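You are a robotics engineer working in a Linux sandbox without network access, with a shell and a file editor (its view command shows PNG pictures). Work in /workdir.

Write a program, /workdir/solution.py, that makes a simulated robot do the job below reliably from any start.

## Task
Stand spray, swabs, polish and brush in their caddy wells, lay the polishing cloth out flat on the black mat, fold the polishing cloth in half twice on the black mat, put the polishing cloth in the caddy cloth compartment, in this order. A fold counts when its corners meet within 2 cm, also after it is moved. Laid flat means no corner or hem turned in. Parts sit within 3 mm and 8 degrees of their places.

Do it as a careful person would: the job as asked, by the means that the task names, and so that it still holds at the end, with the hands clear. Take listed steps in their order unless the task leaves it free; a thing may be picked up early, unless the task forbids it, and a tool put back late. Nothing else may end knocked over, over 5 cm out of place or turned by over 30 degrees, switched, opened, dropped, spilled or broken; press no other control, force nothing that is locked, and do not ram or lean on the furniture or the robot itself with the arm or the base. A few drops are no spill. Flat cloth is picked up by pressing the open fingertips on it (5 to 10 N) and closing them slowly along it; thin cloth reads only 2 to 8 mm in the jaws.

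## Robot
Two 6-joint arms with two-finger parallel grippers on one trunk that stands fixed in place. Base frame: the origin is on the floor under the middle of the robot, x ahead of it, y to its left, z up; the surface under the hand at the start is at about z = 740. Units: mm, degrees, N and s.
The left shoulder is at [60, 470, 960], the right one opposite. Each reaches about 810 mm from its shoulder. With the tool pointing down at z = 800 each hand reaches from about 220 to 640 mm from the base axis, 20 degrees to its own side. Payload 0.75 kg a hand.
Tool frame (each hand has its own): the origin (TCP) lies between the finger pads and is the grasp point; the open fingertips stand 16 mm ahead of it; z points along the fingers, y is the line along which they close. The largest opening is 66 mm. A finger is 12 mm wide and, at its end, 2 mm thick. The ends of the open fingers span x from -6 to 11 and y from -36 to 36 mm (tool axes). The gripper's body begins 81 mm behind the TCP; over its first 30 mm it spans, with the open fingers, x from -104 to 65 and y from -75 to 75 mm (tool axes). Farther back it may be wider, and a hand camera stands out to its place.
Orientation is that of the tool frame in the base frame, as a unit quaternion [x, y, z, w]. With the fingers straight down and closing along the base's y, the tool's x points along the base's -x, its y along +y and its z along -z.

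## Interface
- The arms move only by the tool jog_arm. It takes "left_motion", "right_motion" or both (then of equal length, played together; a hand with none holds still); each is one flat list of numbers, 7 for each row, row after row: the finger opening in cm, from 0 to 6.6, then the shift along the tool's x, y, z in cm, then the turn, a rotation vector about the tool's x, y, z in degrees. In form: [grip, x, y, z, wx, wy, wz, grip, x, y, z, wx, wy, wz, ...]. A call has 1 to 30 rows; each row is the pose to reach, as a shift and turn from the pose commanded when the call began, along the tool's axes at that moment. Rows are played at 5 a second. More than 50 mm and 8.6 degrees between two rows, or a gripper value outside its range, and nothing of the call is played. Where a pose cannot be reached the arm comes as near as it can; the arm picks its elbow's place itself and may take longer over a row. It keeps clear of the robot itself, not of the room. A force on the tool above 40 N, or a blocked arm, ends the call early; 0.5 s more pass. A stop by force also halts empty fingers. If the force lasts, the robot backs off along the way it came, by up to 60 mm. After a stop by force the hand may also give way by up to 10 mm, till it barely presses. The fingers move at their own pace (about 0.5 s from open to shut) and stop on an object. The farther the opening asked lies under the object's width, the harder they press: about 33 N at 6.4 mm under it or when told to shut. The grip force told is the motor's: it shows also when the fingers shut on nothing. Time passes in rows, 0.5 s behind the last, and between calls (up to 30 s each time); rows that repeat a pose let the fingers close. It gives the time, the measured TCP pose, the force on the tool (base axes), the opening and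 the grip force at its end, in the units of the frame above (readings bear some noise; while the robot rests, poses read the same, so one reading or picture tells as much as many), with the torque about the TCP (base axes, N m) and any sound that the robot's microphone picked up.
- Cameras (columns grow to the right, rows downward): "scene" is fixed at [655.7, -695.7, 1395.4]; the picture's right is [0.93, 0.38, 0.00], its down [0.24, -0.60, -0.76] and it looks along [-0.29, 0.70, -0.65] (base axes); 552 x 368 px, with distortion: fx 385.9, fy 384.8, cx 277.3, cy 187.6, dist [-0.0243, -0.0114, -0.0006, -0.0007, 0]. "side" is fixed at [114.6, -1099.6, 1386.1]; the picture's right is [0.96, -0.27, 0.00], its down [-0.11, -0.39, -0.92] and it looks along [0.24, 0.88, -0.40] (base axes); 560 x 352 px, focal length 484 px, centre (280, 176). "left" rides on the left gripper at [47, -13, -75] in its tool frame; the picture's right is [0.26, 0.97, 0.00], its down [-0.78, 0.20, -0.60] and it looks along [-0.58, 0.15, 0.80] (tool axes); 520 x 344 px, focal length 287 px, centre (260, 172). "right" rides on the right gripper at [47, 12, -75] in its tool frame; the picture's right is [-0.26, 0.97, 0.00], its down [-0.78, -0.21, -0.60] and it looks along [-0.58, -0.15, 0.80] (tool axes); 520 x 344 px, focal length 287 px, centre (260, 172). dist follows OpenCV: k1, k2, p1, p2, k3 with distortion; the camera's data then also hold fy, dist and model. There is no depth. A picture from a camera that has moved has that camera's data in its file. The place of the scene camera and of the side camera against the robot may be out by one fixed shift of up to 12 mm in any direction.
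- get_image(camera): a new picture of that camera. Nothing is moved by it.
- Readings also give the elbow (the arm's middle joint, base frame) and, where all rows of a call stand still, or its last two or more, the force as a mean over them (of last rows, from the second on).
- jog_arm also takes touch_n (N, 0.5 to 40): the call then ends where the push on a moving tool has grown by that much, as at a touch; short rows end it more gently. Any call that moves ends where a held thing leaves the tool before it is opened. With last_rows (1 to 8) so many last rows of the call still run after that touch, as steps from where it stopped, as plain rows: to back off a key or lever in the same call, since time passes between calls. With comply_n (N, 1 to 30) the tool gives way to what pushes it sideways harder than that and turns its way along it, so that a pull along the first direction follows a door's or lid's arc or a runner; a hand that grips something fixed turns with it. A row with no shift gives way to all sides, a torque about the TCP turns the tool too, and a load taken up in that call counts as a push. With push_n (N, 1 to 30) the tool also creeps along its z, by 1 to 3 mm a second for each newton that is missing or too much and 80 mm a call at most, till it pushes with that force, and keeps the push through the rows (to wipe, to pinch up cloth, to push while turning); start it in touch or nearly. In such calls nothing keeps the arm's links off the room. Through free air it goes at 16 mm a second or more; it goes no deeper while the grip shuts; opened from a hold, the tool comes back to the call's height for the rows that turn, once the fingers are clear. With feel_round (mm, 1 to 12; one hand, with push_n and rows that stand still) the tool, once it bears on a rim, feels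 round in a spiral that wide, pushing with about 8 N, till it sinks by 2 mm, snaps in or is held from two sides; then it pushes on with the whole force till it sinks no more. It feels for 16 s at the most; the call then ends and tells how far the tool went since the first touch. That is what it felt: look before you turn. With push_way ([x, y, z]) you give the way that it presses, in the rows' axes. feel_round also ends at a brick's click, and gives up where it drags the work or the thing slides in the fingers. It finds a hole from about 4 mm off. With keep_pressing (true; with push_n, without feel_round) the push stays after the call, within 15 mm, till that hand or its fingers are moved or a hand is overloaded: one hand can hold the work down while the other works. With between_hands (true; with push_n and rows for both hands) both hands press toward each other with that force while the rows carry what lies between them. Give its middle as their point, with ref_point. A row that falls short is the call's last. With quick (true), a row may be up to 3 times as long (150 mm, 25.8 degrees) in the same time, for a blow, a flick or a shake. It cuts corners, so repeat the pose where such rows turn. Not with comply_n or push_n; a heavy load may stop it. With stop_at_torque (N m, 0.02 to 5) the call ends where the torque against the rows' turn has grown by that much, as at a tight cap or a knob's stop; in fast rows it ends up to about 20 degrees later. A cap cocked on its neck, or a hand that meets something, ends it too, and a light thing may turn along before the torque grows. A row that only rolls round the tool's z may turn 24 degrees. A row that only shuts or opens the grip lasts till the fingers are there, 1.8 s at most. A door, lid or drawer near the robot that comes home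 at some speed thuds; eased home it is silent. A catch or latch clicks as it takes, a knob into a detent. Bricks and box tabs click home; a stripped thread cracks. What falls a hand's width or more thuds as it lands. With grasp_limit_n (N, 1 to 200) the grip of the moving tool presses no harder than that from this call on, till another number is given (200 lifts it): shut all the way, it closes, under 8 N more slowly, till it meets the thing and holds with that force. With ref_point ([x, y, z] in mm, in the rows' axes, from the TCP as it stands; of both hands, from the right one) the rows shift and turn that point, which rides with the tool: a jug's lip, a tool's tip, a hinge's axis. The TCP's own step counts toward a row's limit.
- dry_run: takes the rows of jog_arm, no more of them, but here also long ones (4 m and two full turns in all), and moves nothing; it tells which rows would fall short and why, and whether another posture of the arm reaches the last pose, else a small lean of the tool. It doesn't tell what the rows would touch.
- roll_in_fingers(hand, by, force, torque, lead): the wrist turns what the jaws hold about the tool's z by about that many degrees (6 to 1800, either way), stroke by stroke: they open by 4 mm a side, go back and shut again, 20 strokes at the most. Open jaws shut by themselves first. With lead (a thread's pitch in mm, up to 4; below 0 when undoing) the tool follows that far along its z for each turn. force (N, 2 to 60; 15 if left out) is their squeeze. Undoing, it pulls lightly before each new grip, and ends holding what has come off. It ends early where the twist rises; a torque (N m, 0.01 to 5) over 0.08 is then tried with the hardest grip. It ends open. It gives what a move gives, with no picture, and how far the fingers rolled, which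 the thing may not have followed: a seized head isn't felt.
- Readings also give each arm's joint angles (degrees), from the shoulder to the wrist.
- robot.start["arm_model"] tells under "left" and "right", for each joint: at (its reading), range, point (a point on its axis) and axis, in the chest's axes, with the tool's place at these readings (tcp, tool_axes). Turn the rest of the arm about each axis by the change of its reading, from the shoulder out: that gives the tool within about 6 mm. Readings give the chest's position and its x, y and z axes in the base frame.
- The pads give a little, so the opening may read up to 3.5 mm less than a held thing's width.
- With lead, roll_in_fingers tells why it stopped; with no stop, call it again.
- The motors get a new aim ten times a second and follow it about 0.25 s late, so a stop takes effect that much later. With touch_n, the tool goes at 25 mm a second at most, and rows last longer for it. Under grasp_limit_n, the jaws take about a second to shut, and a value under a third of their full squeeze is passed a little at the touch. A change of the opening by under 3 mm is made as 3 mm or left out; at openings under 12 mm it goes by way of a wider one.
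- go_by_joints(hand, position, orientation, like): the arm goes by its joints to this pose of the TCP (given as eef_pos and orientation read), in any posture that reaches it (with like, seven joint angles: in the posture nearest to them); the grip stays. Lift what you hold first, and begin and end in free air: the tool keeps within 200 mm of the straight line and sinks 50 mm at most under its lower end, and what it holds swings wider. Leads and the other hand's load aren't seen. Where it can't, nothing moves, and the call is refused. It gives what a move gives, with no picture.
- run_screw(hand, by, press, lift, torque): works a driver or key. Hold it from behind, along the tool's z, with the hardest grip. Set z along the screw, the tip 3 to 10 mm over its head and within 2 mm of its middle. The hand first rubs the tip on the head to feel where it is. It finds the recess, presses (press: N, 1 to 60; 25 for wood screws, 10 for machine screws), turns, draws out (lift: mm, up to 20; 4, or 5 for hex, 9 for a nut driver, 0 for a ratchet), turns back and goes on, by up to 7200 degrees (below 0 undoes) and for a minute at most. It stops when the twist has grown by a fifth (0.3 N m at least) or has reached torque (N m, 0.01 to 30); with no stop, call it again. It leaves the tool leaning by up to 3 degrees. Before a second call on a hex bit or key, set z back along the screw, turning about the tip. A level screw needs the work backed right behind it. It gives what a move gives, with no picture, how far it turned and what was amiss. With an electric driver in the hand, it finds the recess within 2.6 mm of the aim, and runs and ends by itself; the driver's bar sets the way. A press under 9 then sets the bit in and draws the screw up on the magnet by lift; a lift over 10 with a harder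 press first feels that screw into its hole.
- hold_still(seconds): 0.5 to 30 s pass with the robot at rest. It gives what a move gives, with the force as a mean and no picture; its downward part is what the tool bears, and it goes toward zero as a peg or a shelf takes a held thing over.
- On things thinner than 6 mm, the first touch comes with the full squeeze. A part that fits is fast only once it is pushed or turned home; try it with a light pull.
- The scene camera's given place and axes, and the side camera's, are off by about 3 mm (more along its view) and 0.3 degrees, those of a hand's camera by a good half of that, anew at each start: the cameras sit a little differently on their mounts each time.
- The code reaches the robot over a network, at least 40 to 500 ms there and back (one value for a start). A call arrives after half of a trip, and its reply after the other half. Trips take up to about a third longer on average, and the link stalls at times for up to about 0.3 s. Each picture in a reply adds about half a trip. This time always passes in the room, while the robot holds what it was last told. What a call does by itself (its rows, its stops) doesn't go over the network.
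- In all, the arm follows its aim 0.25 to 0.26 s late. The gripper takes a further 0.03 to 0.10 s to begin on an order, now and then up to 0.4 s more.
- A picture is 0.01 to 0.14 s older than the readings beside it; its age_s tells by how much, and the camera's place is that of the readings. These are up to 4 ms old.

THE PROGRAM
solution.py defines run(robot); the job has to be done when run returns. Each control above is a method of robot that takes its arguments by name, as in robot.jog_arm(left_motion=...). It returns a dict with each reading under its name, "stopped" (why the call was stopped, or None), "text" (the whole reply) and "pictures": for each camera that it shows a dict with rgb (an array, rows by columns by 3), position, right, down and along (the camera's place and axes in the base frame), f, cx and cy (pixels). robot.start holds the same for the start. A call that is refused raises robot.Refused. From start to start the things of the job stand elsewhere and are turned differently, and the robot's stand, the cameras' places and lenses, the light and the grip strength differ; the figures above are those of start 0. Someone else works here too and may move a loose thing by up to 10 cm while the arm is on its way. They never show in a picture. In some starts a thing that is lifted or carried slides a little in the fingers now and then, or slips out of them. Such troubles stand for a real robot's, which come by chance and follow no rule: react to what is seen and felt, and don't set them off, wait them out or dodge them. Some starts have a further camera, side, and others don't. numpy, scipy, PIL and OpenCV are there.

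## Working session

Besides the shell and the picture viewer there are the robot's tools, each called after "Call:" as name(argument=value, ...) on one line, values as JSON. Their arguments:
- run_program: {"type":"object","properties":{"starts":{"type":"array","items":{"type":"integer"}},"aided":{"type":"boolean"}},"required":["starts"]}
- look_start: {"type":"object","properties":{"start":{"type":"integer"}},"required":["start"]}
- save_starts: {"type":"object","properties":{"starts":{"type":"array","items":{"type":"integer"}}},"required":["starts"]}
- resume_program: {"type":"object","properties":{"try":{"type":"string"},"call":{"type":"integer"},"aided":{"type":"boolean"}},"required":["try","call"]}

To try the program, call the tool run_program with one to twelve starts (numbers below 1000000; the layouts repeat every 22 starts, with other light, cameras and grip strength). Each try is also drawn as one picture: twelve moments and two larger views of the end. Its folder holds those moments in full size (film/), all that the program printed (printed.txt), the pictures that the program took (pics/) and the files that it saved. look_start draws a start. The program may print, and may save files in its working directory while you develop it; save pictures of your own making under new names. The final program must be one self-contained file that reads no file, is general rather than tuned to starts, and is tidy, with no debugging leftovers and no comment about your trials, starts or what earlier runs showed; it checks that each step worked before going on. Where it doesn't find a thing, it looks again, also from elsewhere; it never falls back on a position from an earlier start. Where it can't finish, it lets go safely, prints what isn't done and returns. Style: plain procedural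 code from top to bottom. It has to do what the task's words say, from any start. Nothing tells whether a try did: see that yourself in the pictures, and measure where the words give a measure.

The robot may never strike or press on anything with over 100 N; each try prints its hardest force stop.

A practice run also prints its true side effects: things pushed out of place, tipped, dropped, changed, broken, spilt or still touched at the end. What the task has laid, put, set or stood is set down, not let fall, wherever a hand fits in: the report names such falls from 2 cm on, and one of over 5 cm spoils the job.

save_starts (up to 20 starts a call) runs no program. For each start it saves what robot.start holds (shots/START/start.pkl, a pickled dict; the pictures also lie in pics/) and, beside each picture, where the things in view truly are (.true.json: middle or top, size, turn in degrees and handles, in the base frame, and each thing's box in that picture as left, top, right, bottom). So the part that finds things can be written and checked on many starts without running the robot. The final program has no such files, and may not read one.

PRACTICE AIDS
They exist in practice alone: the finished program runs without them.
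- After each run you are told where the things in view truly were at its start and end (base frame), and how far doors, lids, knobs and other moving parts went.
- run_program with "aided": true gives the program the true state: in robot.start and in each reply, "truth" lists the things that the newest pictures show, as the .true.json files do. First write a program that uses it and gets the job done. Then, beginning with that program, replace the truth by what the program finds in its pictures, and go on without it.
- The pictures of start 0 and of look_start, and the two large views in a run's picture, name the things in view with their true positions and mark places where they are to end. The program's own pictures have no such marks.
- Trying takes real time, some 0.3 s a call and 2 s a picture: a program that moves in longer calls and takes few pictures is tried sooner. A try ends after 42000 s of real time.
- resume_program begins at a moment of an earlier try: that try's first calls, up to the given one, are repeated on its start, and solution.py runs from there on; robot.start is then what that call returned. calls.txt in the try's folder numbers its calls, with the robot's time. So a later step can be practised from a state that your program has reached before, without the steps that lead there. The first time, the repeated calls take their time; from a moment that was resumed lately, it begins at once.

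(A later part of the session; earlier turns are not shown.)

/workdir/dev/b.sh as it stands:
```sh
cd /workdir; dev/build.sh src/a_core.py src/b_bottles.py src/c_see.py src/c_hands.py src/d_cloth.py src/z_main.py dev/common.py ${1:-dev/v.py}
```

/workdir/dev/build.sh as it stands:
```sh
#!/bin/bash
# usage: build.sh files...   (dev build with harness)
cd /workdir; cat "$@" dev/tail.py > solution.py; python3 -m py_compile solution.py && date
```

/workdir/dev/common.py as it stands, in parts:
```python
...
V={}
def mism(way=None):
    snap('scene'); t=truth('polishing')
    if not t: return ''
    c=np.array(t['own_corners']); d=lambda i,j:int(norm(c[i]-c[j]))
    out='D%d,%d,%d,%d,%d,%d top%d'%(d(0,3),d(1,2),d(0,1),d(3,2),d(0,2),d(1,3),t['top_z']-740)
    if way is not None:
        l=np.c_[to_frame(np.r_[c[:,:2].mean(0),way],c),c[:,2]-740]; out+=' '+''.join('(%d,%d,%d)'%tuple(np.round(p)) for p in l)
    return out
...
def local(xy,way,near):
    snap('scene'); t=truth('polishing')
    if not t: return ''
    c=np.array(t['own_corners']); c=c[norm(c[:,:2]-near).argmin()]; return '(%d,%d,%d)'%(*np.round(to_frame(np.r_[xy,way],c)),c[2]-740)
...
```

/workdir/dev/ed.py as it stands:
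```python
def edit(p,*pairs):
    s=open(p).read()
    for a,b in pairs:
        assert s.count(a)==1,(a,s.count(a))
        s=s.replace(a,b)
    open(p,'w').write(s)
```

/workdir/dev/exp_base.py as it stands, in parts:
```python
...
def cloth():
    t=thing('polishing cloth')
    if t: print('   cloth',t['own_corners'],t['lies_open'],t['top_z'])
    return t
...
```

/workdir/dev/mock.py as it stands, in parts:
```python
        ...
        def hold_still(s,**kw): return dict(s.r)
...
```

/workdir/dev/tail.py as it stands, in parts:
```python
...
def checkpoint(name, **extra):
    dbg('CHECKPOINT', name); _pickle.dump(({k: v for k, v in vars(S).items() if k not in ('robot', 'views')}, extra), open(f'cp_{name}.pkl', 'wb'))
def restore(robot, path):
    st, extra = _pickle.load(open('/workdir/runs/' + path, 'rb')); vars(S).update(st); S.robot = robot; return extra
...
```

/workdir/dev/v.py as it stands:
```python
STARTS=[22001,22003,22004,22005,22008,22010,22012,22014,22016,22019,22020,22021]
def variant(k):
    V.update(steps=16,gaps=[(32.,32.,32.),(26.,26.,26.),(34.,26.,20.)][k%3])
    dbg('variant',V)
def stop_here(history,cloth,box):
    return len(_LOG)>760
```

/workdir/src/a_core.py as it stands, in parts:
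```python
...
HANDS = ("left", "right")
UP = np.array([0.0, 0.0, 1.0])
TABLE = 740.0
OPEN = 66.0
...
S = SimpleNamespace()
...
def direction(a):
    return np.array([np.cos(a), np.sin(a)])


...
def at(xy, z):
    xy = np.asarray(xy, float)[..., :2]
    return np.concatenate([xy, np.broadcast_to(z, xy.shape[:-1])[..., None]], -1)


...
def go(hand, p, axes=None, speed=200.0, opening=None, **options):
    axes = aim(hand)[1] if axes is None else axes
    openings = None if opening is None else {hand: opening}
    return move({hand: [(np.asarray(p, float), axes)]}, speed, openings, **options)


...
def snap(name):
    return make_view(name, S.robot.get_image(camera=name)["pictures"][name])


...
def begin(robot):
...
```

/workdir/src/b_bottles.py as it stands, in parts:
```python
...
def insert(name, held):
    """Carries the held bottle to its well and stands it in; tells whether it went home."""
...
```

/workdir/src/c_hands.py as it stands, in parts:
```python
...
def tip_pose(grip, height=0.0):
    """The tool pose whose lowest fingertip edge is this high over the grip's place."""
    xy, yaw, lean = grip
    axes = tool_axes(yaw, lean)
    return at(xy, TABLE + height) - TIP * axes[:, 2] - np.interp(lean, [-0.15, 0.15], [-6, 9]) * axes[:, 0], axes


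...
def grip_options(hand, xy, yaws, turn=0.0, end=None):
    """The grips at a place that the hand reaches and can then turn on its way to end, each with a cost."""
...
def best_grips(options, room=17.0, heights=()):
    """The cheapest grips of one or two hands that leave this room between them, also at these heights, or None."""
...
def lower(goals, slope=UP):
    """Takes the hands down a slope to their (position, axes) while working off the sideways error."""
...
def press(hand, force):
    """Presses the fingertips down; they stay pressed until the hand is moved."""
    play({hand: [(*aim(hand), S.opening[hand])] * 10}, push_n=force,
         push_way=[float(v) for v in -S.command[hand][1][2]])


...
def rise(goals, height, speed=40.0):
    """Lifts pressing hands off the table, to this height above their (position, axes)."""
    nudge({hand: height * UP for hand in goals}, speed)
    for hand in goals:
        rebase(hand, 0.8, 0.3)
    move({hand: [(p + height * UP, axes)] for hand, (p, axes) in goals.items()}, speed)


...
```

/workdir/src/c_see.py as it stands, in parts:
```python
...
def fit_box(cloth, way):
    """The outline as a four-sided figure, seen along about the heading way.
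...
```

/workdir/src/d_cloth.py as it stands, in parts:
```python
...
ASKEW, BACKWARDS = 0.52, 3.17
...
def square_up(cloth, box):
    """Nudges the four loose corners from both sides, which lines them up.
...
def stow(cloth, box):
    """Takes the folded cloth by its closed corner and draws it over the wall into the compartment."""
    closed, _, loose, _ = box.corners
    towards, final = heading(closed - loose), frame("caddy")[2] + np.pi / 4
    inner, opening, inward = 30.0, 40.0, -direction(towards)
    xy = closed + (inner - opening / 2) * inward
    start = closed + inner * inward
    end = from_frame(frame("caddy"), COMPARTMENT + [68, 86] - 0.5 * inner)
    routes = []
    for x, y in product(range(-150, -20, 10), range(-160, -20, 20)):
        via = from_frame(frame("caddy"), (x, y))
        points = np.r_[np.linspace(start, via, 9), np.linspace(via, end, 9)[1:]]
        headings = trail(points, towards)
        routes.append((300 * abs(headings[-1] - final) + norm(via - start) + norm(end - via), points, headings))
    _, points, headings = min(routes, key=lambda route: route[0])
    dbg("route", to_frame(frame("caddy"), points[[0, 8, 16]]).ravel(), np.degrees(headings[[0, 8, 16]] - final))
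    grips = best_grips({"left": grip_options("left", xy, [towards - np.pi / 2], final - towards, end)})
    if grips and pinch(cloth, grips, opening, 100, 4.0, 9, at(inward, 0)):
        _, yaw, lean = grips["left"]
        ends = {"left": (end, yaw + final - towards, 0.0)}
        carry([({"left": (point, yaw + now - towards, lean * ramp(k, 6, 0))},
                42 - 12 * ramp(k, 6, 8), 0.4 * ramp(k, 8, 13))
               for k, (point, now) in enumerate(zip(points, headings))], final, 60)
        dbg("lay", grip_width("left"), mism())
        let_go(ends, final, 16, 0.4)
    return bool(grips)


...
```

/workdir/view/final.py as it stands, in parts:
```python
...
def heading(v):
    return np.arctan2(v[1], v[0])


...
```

View /workdir/view/e54.png

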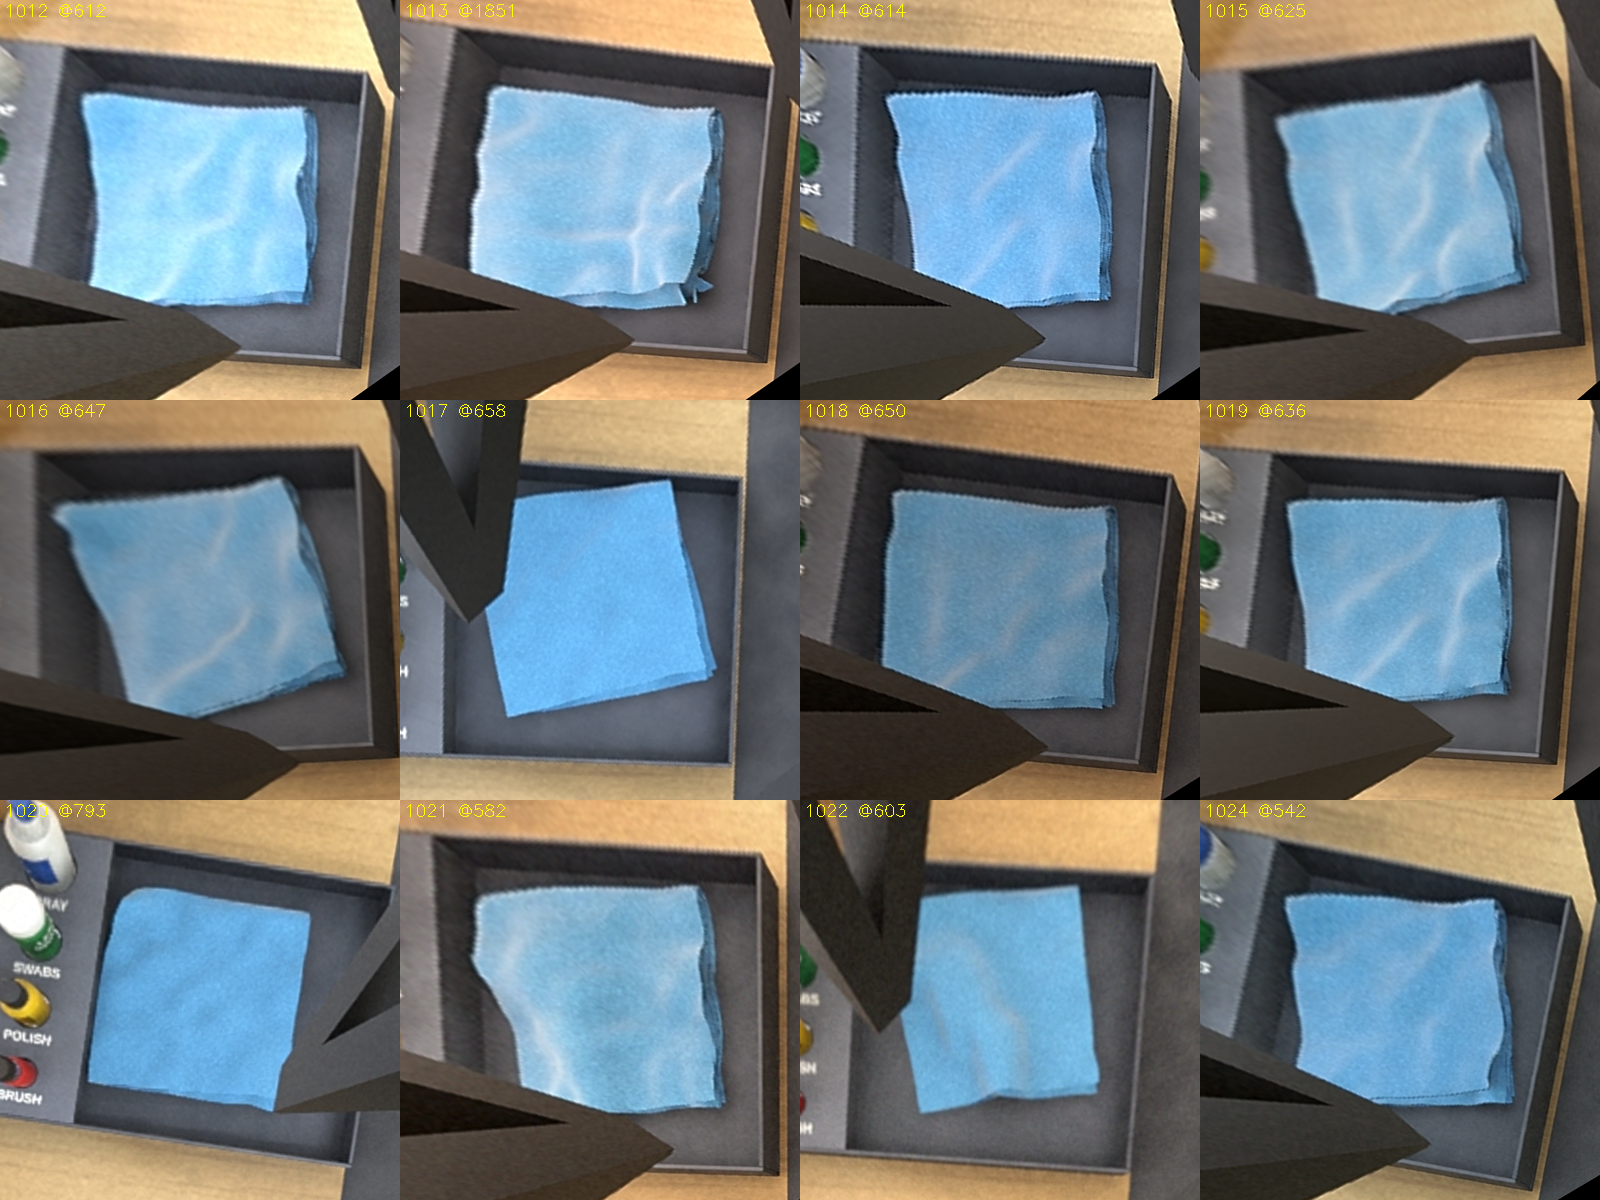

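```bash
cd /workdir && cat > view/route.py <<'E'
import numpy as np
from itertools import product
norm=lambda v:np.linalg.norm(v,axis=-1); heading=lambda v:np.arctan2(v[1],v[0])
def trail(points,towards):
    h=[towards]
    for s in np.diff(points,axis=0): h.append(h[-1]+norm(s)/140*np.sin(heading(s)-h[-1]))
    return np.array(h)
C=[(-68,-257.8,18.5),(-60.4,-306,12.6),(-60.6,-320,0),(-23.4,-297.7,12.9),(-71.8,-343,17.7),(-45.6,-232.9,17.1),(-76.5,-212.9,19.5),(-67.6,-224.6,13.4),(-65,-283,19.9),(-67,-246,19.3)]
final=np.pi/4; end=np.array([53,31.])
for w,b in ((300,0),(600,.07),(900,.07),(900,.08)):
  print(w,b)
  for x0,y0,t in C:
    start=np.array([x0,y0]); R=[]
    for x,y in product(range(-150,-20,10),range(-160,-20,20)):
        via=np.array([x,y],float); P=np.r_[np.linspace(start,via,9),np.linspace(via,end,9)[1:]]; H=trail(P,final+np.radians(t))
        R.append((w*abs(H[-1]-final-b)+norm(via-start)+norm(end-via),via,np.degrees(H[-1]-final)))
    r=min(R,key=lambda r:r[0]); print('  ',start,r[1],round(r[2],1))
E
python3 view/route.py; cat dev/tops.py; cat dev/common.py | head -70
```

```text
300 0
   [ -68.  -257.8] [-70. -40.] 5.5
   [ -60.4 -306. ] [-70. -40.] 6.6
   [ -60.6 -320. ] [-70. -40.] 6.0
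   [ -23.4 -297.7] [-60. -60.] 13.0
   [ -71.8 -343. ] [-80. -40.] 4.5
   [ -45.6 -232.9] [-50. -40.] 10.3
   [ -76.5 -212.9] [-60. -40.] 5.3
   [ -67.6 -224.6] [-60. -40.] 5.8
   [ -65 -283] [-70. -40.] 6.3
   [ -67 -246] [-60. -40.] 7.1
600 0.07
   [ -68.  -257.8] [-80. -40.] 3.9
   [ -60.4 -306. ] [-80. -40.] 4.8
   [ -60.6 -320. ] [-80. -40.] 4.3
   [ -23.4 -297.7] [-100.  -40.] 4.6
   [ -71.8 -343. ] [-80. -40.] 4.5
   [ -45.6 -232.9] [-90. -40.] 4.1
   [ -76.5 -212.9] [-70. -40.] 3.8
   [ -67.6 -224.6] [-70. -40.] 4.3
   [ -65 -283] [-80. -40.] 4.6
   [ -67 -246] [-80. -40.] 3.9
900 0.07
   [ -68.  -257.8] [-80. -40.] 3.9
   [ -60.4 -306. ] [-80. -40.] 4.8
   [ -60.6 -320. ] [-80. -40.] 4.3
   [ -23.4 -297.7] [-100.  -40.] 4.6
   [ -71.8 -343. ] [-80. -40.] 4.5
   [ -45.6 -232.9] [-90. -40.] 4.1
   [ -76.5 -212.9] [-70. -40.] 3.8
   [ -67.6 -224.6] [-70. -40.] 4.3
   [ -65 -283] [-80. -40.] 4.6
   [ -67 -246] [-80. -40.] 3.9
900 0.08
   [ -68.  -257.8] [-90. -60.] 4.4
   [ -60.4 -306. ] [-80. -40.] 4.8
   [ -60.6 -320. ] [-90. -60.] 4.5
   [ -23.4 -297.7] [-100.  -40.] 4.6
   [ -71.8 -343. ] [-80. -40.] 4.5
   [ -45.6 -232.9] [-100.  -60.] 4.4
   [ -76.5 -212.9] [-80. -60.] 4.4
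   [ -67.6 -224.6] [-80. -60.] 4.8
   [ -65 -283] [-80. -40.] 4.6
   [ -67 -246] [-90. -60.] 4.4
"""tops.py out cols half size run:pic,pic ... : top-down crops of hand pictures (by their given cameras) round the cloth"""
import sys,glob,json,cv2,numpy as np
out,cols,half,N=sys.argv[1],int(sys.argv[2]),float(sys.argv[3]),int(sys.argv[4]); tiles=[]
num=lambda p:int(p.split('/')[-1].split('_')[0])
for a in sys.argv[5:]:
    name,ns=a.split(':'); d='runs/'+name.replace('_','_start',1)
    P=[p for p in sorted(glob.glob(d+'/pics/*.png'),key=num) if 'scene' not in p]
    for n in ns.split(','):
        k=None
        if '.' in n: n,k=n.split('.'); k=int(k)
        n=int(n); best=None; Q=[p for p in P if n<=num(p)<=n+12][:4]
        for p in Q if k is None else Q[k:k+1]:
            im=cv2.imread(p); f=im.astype(float); m=((f[...,0]-f[...,2])/(f.mean(2)+10)>0.25)&(f[...,0]>=f[...,1]-4)&(f.mean(2)>70)
            _,lab,st,ce=cv2.connectedComponentsWithStats(m.astype(np.uint8)); i=1+st[1:,4].argmax()
            c=json.load(open(p[:-3]+'json')); R=np.array([c['right'],c['down'],c['along']]); o=np.array(c['position'])
            ys,xs=np.nonzero(lab==i); r=np.c_[(xs-c['cx'])/c['f'],(ys-c['cy'])/c['f'],np.ones(len(xs))]@R; t=(742-o[2])/r[:,2]; w=o+r*t[:,None]
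            area=(t**3).sum()/abs(742-o[2])/c['f']**2
            if best is None or area>best[0]:
                L=f.mean(2); bg=cv2.GaussianBlur(L*m,(0,0),25)/(cv2.GaussianBlur(m*1.0,(0,0),25)+1e-6); e=np.clip(170+(L/(bg+1)-1)*400,40,255)
                best=(area,np.where(m[...,None],np.stack([e,e*.9,e*.7],-1),f*.7).astype(np.uint8),R,o,c,(w[:,:2].min(0)+w[:,:2].max(0))/2,p)
        _,im,R,o,c,mid,p=best
        g=np.linspace(half,-half,N); X,Y=np.meshgrid(g+mid[0],g+mid[1],indexing='ij'); l=(np.stack([X,Y,X*0+742],-1)-o)@R.T
        t=cv2.remap(im,(l[...,0]/l[...,2]*c['f']+c['cx']).astype(np.float32),(l[...,1]/l[...,2]*c['f']+c['cy']).astype(np.float32),cv2.INTER_CUBIC)
        cv2.putText(t,f"{name} {p.split('/')[-1][:-4]}",(4,16),0,0.5,(0,255,255),1); tiles.append(t)
tiles+=[tiles[0]*0]*(-len(tiles)%cols)
cv2.imwrite(out,np.vstack([np.hstack(tiles[i:i+cols]) for i in range(0,len(tiles),cols)]))


import os
START=int(os.getcwd().split('start')[-1].split('_')[0]) if 'start' in os.getcwd() else 0
V={}
def mism(way=None):
    snap('scene'); t=truth('polishing')
    if not t: return ''
    c=np.array(t['own_corners']); d=lambda i,j:int(norm(c[i]-c[j]))
    out='D%d,%d,%d,%d,%d,%d top%d'%(d(0,3),d(1,2),d(0,1),d(3,2),d(0,2),d(1,3),t['top_z']-740)
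    if way is not None:
        l=np.c_[to_frame(np.r_[c[:,:2].mean(0),way],c),c[:,2]-740]; out+=' '+''.join('(%d,%d,%d)'%tuple(np.round(p)) for p in l)
    return out
def true_corner(p,r=25):
    t=truth('polishing')
    if not t: return ''
    d=norm(np.array(t['own_corners'])[:,:2]-p); return 'c%d:%d'%(d.argmin(),d.min()) if d.min()<r else ''
def report(history,cloth,box):
    I=lambda v:','.join('%d'%round(x) for x in v); m=mism(box.yaw if cloth.share<0.56 and history[-1:] and history[-1][:4] in('fold','stow','squa') else None); t=truth('polishing')
    dbg('SEE',(history or ['-'])[-1],'s%.2f'%cloth.share,'%dx%d'%(box.depth,box.width),'S'+I(box.sides),'d'+I(box.dents),'h%d'%box.hollow,'o%.2f'%t['lies_open'] if t else '',m,'|',np.degrees(box.yaw),to_frame(frame('mat'),cloth.middle),tcloth())
def local(xy,way,near):
    snap('scene'); t=truth('polishing')
    if not t: return ''
    c=np.array(t['own_corners']); c=c[norm(c[:,:2]-near).argmin()]; return '(%d,%d,%d)'%(*np.round(to_frame(np.r_[xy,way],c)),c[2]-740)
def stop_here(*a): return False
```

```bash
cd /workdir && ls runs/054_start1024/pics/*.png | tail -22; cat dev/mont.py
```

```text
runs/054_start1024/pics/403_right.png
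runs/054_start1024/pics/405_right.png
runs/054_start1024/pics/408_left.png
runs/054_start1024/pics/409_right.png
runs/054_start1024/pics/420_left.png
runs/054_start1024/pics/478_scene.png
runs/054_start1024/pics/480_left.png
runs/054_start1024/pics/482_left.png
runs/054_start1024/pics/485_right.png
runs/054_start1024/pics/487_right.png
runs/054_start1024/pics/490_right.png
runs/054_start1024/pics/509_scene.png
runs/054_start1024/pics/511_left.png
runs/054_start1024/pics/513_left.png
runs/054_start1024/pics/516_right.png
runs/054_start1024/pics/518_right.png
runs/054_start1024/pics/521_left.png
runs/054_start1024/pics/542_scene.png
runs/054_start1024/pics/544_left.png
runs/054_start1024/pics/546_left.png
runs/054_start1024/pics/549_right.png
runs/054_start1024/pics/551_right.png
import sys,cv2,numpy as np,glob
def mont(ims,cols,out,size=None):
    size=size or (ims[0].shape[1],ims[0].shape[0])
    ims=[cv2.resize(i,size,interpolation=cv2.INTER_AREA if i.shape[1]>size[0] else cv2.INTER_CUBIC) for i in ims]
    while len(ims)%cols: ims.append(np.zeros_like(ims[0]))
    cv2.imwrite(out,np.vstack([np.hstack(ims[r:r+cols]) for r in range(0,len(ims),cols)]))
if __name__=='__main__':
    out=sys.argv[1]; cols=int(sys.argv[2]); w=int(sys.argv[3]); ims=[]
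    for f in sys.argv[4:]:
        im=cv2.imread(f); im=cv2.resize(im,(w,w*2//3),interpolation=cv2.INTER_CUBIC if w>im.shape[1] else cv2.INTER_AREA)
        cv2.putText(im,f.split('/')[-1][:-4],(3,14),0,0.5,(0,0,255),1); ims.append(im)
    mont(ims,cols,out)
```

```bash
cd /workdir && P=runs/054_start1024/pics; python3 dev/mont.py view/m.png 2 800 $P/490_right.png $P/521_left.png $P/549_right.png $P/546_left.png
```

```text
(no output)
```

View /workdir/view/m.png

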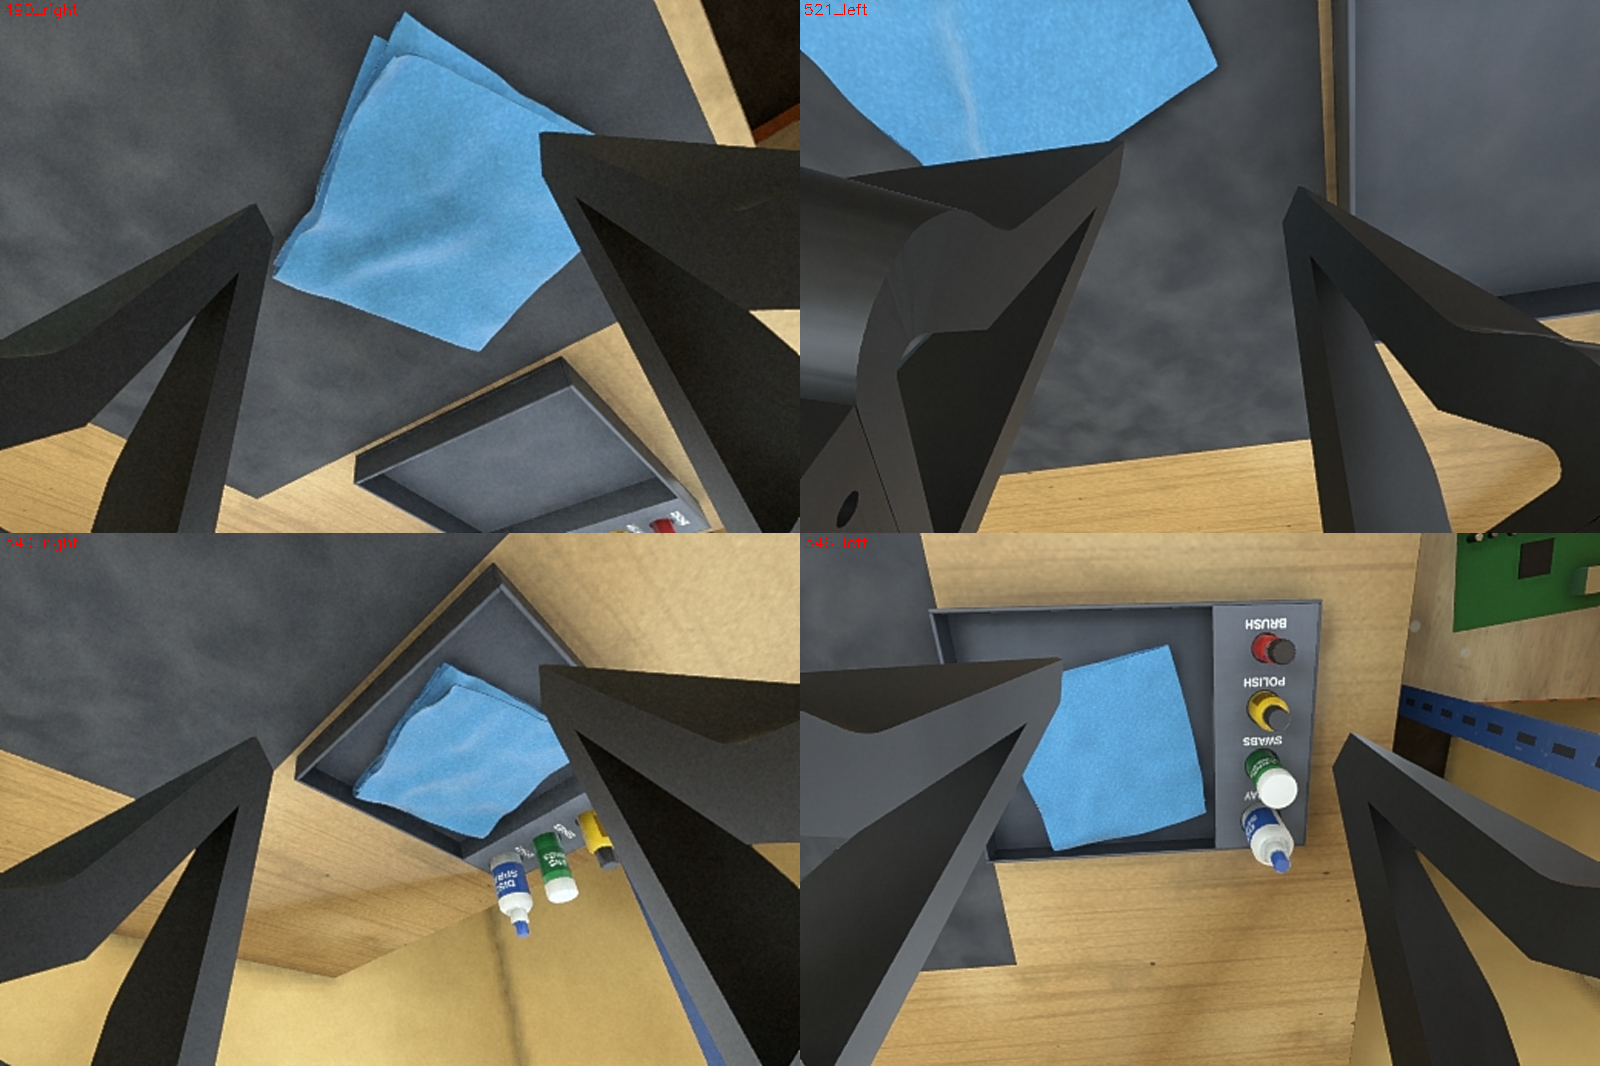

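```bash
cd /workdir && cat dev/ed.py; sed -n 425,450p runs/054_start1024/calls.txt; cat dev/tail.py | head -80; python3 dev/recal.py 054_1024 478
```

```text
def edit(p,*pairs):
    s=open(p).read()
    for a,b in pairs:
        assert s.count(a)==1,(a,s.count(a))
        s=s.replace(a,b)
    open(p,'w').write(s)
425 545.5 s jog_arm
426 546.8 s jog_arm
427 548.4 s jog_arm
428 549.5 s jog_arm
429 550.3 s jog_arm
430 551.2 s jog_arm
431 554.0 s jog_arm
432 555.6 s jog_arm
433 560.3 s jog_arm
434 560.4 s get_image
435 562.8 s jog_arm
436 562.9 s get_image
437 564.2 s jog_arm
438 564.2 s get_image
439 566.5 s jog_arm
440 568.2 s jog_arm
441 568.3 s get_image
442 569.5 s jog_arm
443 569.6 s get_image
444 572.1 s jog_arm
445 574.4 s jog_arm
446 574.4 s get_image
447 575.5 s jog_arm
448 576.2 s jog_arm
449 577.0 s jog_arm
450 577.7 s jog_arm

# ================= development harness
import pickle as _pickle, traceback as _tb, time as _time
np.set_printoptions(precision=1, suppress=True, linewidth=220)
_LOG = []; _OUT = []
def dbg(*a):
    s = f"[{len(_LOG)} t{S.reading['time_s']:.0f}] " + " ".join(f"{x:.2f}" if isinstance(x, (float, np.floating)) else str(x) for x in a)
    _OUT.append(s)
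    if getattr(S, 'echo', False): print(s)
def truth(name):
    for t in getattr(S, 'truth', []):
        if t['name'].startswith(name): return t
def tcloth():
    t = truth('polishing')
    return (np.array(t['own_corners']).astype(int).tolist(), t['lies_open'], t['top_z']) if t else None
TRUE = {'spray': 'spray', 'swabs': 'swab', 'polish': 'polish b', 'brush': 'lens'}
def checkpoint(name, **extra):
    dbg('CHECKPOINT', name); _pickle.dump(({k: v for k, v in vars(S).items() if k not in ('robot', 'views')}, extra), open(f'cp_{name}.pkl', 'wb'))
def restore(robot, path):
    st, extra = _pickle.load(open('/workdir/runs/' + path, 'rb')); vars(S).update(st); S.robot = robot; return extra
class _Proxy:
    def __init__(self, robot):
        self._r = robot; self.start = robot.start; self.Refused = robot.Refused
        S.truth = robot.start.get('truth', [])
    def __getattr__(self, name):
        def call(**kw):
            r = getattr(self._r, name)(**kw)
            if 'truth' in r: S.truth = r['truth']
            slim = dict(r); slim['pictures'] = {k: {a: b for a, b in p.items() if a != 'rgb'} for k, p in r.get('pictures', {}).items()}
            if name != 'dry_run':
                _LOG.append((name, kw, slim))
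                extra = [l for l in r.get('text', '').split('\n') if l and not l.startswith(('left_', 'right_', 'chest', 'time_s', 'taken', 'stops so far', 'stopped in', 'left joints', 'right joints'))]
                if extra or r.get('stopped'): dbg('   REPLY', r.get('stopped'), extra)
            return r
        return call
_run = run
def run(robot):
    t0 = _time.time()
    try: _run(_Proxy(robot))
    except Exception:
        _OUT.append(_tb.format_exc()); print(_tb.format_exc()[-60:])
    finally:
        _OUT.append(f'real {_time.time() - t0:.0f}')
        _pickle.dump((robot.start, _LOG, {k: v for k, v in vars(S).items() if k not in ('robot', 'views')}), open('log.pkl', 'wb')); open('dbg.txt', 'w').write('\n'.join(_OUT) + '\n')
231 [np.True_, np.True_, np.True_, np.True_] 0.32
270 [np.True_, np.True_, np.True_, np.True_] 0.44
317 [np.True_, np.True_, np.True_, np.True_] 0.96
345 [np.True_, np.True_, np.True_, np.True_] 0.99
396 [np.True_, np.True_, np.True_, np.True_] 0.51
478 [np.True_, np.True_, np.True_, np.True_] 0.26
[ 4.72989350e+02 -1.24466094e+02 -1.20196219e-01] [ 5.14638768e+02  2.18581785e+02 -1.20079343e-01]
```

```bash
cd /workdir && python3 - <<'E'
import sys; sys.path.insert(0,'dev')
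from ed import edit
edit('src/d_cloth.py',("product(range(-150, -20, 10), range(-160, -20, 20))","product(range(-80, -20, 10), range(-160, -20, 20))"),
("routes.append((300 * abs(headings[-1] - final) + norm(via - start) + norm(end - via), points, headings))","routes.append((600 * abs(headings[-1] - final - 0.07) + norm(via - start) + norm(end - via), points, headings))"))
E
cat > dev/r3.py <<'E'
def pat(hand,xy,towards,z,opening,force,slope,wait=0):
    grips=best_grips({hand:grip_options(hand,xy,[towards])}); p,axes=tip_pose(grips[hand],z-TABLE+6)
    s=UP+slope*at(direction(towards),0)
    go(hand,p+26*s,axes,60,opening); goals={hand:(p,axes)}
    lower(goals,s); dbg('TRY lowered',mism(towards))
    press(hand,force); dbg('TRY pressed',mism(towards),local(xy,towards,xy),snap(hand) and '')
    if wait: S.reading=S.robot.hold_still(seconds=wait)
    rise(goals,28); S.reading=S.robot.hold_still(seconds=2); dbg('TRY patted',opening,force,slope,wait,mism(towards),snap(hand) and '')
def run(robot):
    begin(robot); cloth=restore(robot,'../view/cp_054_1024.pkl')['cloth']; S.opening=dict.fromkeys(HANDS,OPEN); V.update(steps=8)
    S.command={h:(np.array(S.reading[h+'_eef_pos']),Rotation.from_quat(S.reading[h+'_orientation']).as_matrix()) for h in HANDS}
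    box=fit_box(cloth,BACKWARDS); closed,_,loose,_=box.corners; towards=heading(closed-loose)
    dbg('TRY start',mism(towards))
    square_up(cloth,box); dbg('TRY squared',mism(towards)); checkpoint('sq',loose=loose,towards=towards)
    pat('right',loose+12*direction(towards),towards,cloth.z,0.0,3.0,0.6)
    pat('right',loose+12*direction(towards),towards,cloth.z,0.0,8.0,0.6,4)
    pat('right',loose+22*direction(towards),towards,cloth.z,14.0,8.0,0.6,4)
E
sh dev/b.sh dev/r3.py; grep -n "def go\b" -A8 src/a_core.py; grep -n "def tool_axes" -A6 src/a_core.py
```

```text
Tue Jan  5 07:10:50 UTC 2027
245:def go(hand, p, axes=None, speed=200.0, opening=None, **options):
246-    axes = aim(hand)[1] if axes is None else axes
247-    openings = None if opening is None else {hand: opening}
248-    return move({hand: [(np.asarray(p, float), axes)]}, speed, openings, **options)
249-
250-
251-def settle(goals, tolerance=1.5, tries=4):
252-    """Works off the joints' friction until each hand is at its (position, axes)."""
253-    for _ in range(tries):
112:def tool_axes(yaw, lean=0.0):
113-    """Fingers down, leaning towards the heading yaw and closing level, across that heading."""
114-    return rz(yaw) @ ry(np.pi - lean)
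115-
116-
117-def outward(hand, point):
118-    """The heading from the hand's shoulder to a point."""
```

Call:
resume_program(try="054_start1024", call=444, aided=true)

```text
start 1024: the program ran to its end; ended at 649 s after 76 calls; force stops 0; side effects: none; picture: runs/059_start1024/film.png
truly, at the start (base frame, mm): spray bottle middle [338.0, 296.0, 791.0], turned -32.0 degrees; swab tube middle [366.0, -94.0, 781.0], turned -118.0 degrees; polish bottle middle [346.0, 166.0, 777.0], turned 159.0 degrees; lens brush middle [361.0, 237.0, 780.0], turned -106.0 degrees; polishing cloth middle [467.0, -124.0, 755.0], its own corners [[441.0, -15.0, 741.0], [472.0, -101.0, 741.0], [580.0, -206.0, 741.0], [351.0, -170.0, 741.0]], 32% lying open; black mat top [471.0, -124.0, 740.0], turned -97.0 degrees; caddy cloth compartment top [508.0, 179.0, 744.0], turned -97.0 degrees; disc care caddy middle [513.0, 219.0, 753.0], turned -97.0 degrees
truly, at the end (base frame, mm): spray bottle middle [598.0, 308.0, 795.0], turned -6.0 degrees; swab tube middle [549.0, 315.0, 785.0], turned -64.0 degrees; polish bottle middle [501.0, 320.0, 781.0], turned -150.0 degrees; lens brush middle [456.0, 326.0, 784.0], turned -76.0 degrees; polishing cloth middle [371.0, -55.0, 744.0], its own corners [[326.0, -141.0, 741.0], [321.0, -140.0, 754.0], [314.0, -140.0, 743.0], [317.0, -139.0, 741.0]], 26% lying open; black mat top [471.0, -124.0, 740.0], turned -97.0 degrees; caddy cloth compartment top [508.0, 179.0, 744.0], turned -97.0 degrees; disc care caddy middle [513.0, 219.0, 753.0], turned -97.0 degrees
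```

```bash
cd /workdir; grep TRY runs/059_start1024/dbg.txt; ls runs/059_start1024/pics/*right.png | tr '\n' ' '
```

```text
[1 t572] TRY start D11,20,19,5,16,18 top18 (0,-9,1)(7,-1,18)(-5,7,3)(-2,3,2)
[14 t585] TRY squeezed [(32.4, '')]
[16 t588] TRY opened D9,22,21,4,14,21 top21 (-4,5,1)(-7,-1,21)(7,-3,4)(4,-1,2)
[18 t590] TRY squeezed [(24.6, '')]
[20 t593] TRY opened D9,18,21,7,14,22 top21 (-4,4,1)(-7,-3,21)(7,-1,9)(4,0,2)
[22 t596] TRY squeezed [(18.9, '')]
[24 t599] TRY opened D8,18,20,7,13,21 top21 (-4,3,1)(-6,-1,21)(7,-2,7)(3,-1,1)
[27 t601] TRY squared D8,16,18,6,12,19 top19 (1,-5,1)(5,-2,19)(-4,5,7)(-2,2,1)
[33 t606] TRY lowered D8,9,5,4,11,7 top15 (2,-5,1)(2,-3,6)(-3,5,4)(-1,2,1)
[37 t608] TRY pressed D9,9,4,3,12,6 top15 (2,-6,0)(2,-2,2)(-3,5,1)(-1,3,0) (0,-2,2) 
[42 t614] TRY patted 0.00 3.00 0.60 0 D9,13,13,3,12,13 top14 (2,-6,1)(2,-1,14)(-3,5,3)(-1,2,1) 
[49 t619] TRY lowered D9,9,7,3,12,7 top14 (3,-6,1)(1,-2,7)(-3,5,3)(-1,3,1)
[53 t621] TRY pressed D8,7,4,3,11,4 top14 (2,-5,0)(0,-2,2)(-3,5,1)(0,3,0) (-3,-2,2) 
[59 t631] TRY patted 0.00 8.00 0.60 4 D8,13,13,4,12,13 top14 (3,-5,1)(1,-2,14)(-3,5,3)(-1,2,1) 
[66 t636] TRY lowered D9,7,7,3,12,6 top13 (3,-6,1)(0,-2,6)(-3,5,3)(0,3,1)
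[70 t639] TRY pressed D9,7,5,3,12,4 top13 (3,-6,0)(0,-2,3)(-3,5,2)(0,3,1) (-10,-5,0) 
[76 t649] TRY patted 14.00 8.00 0.60 4 D9,13,13,3,12,13 top14 (3,-6,1)(1,-1,14)(-3,5,3)(0,3,1) 
runs/059_start1024/pics/495_right.png runs/059_start1024/pics/504_right.png runs/059_start1024/pics/506_right.png runs/059_start1024/pics/510_right.png runs/059_start1024/pics/514_right.png runs/059_start1024/pics/529_right.png runs/059_start1024/pics/534_right.png runs/059_start1024/pics/545_right.png runs/059_start1024/pics/551_right.png runs/059_start1024/pics/562_right.png runs/059_start1024/pics/568_right.png 
```

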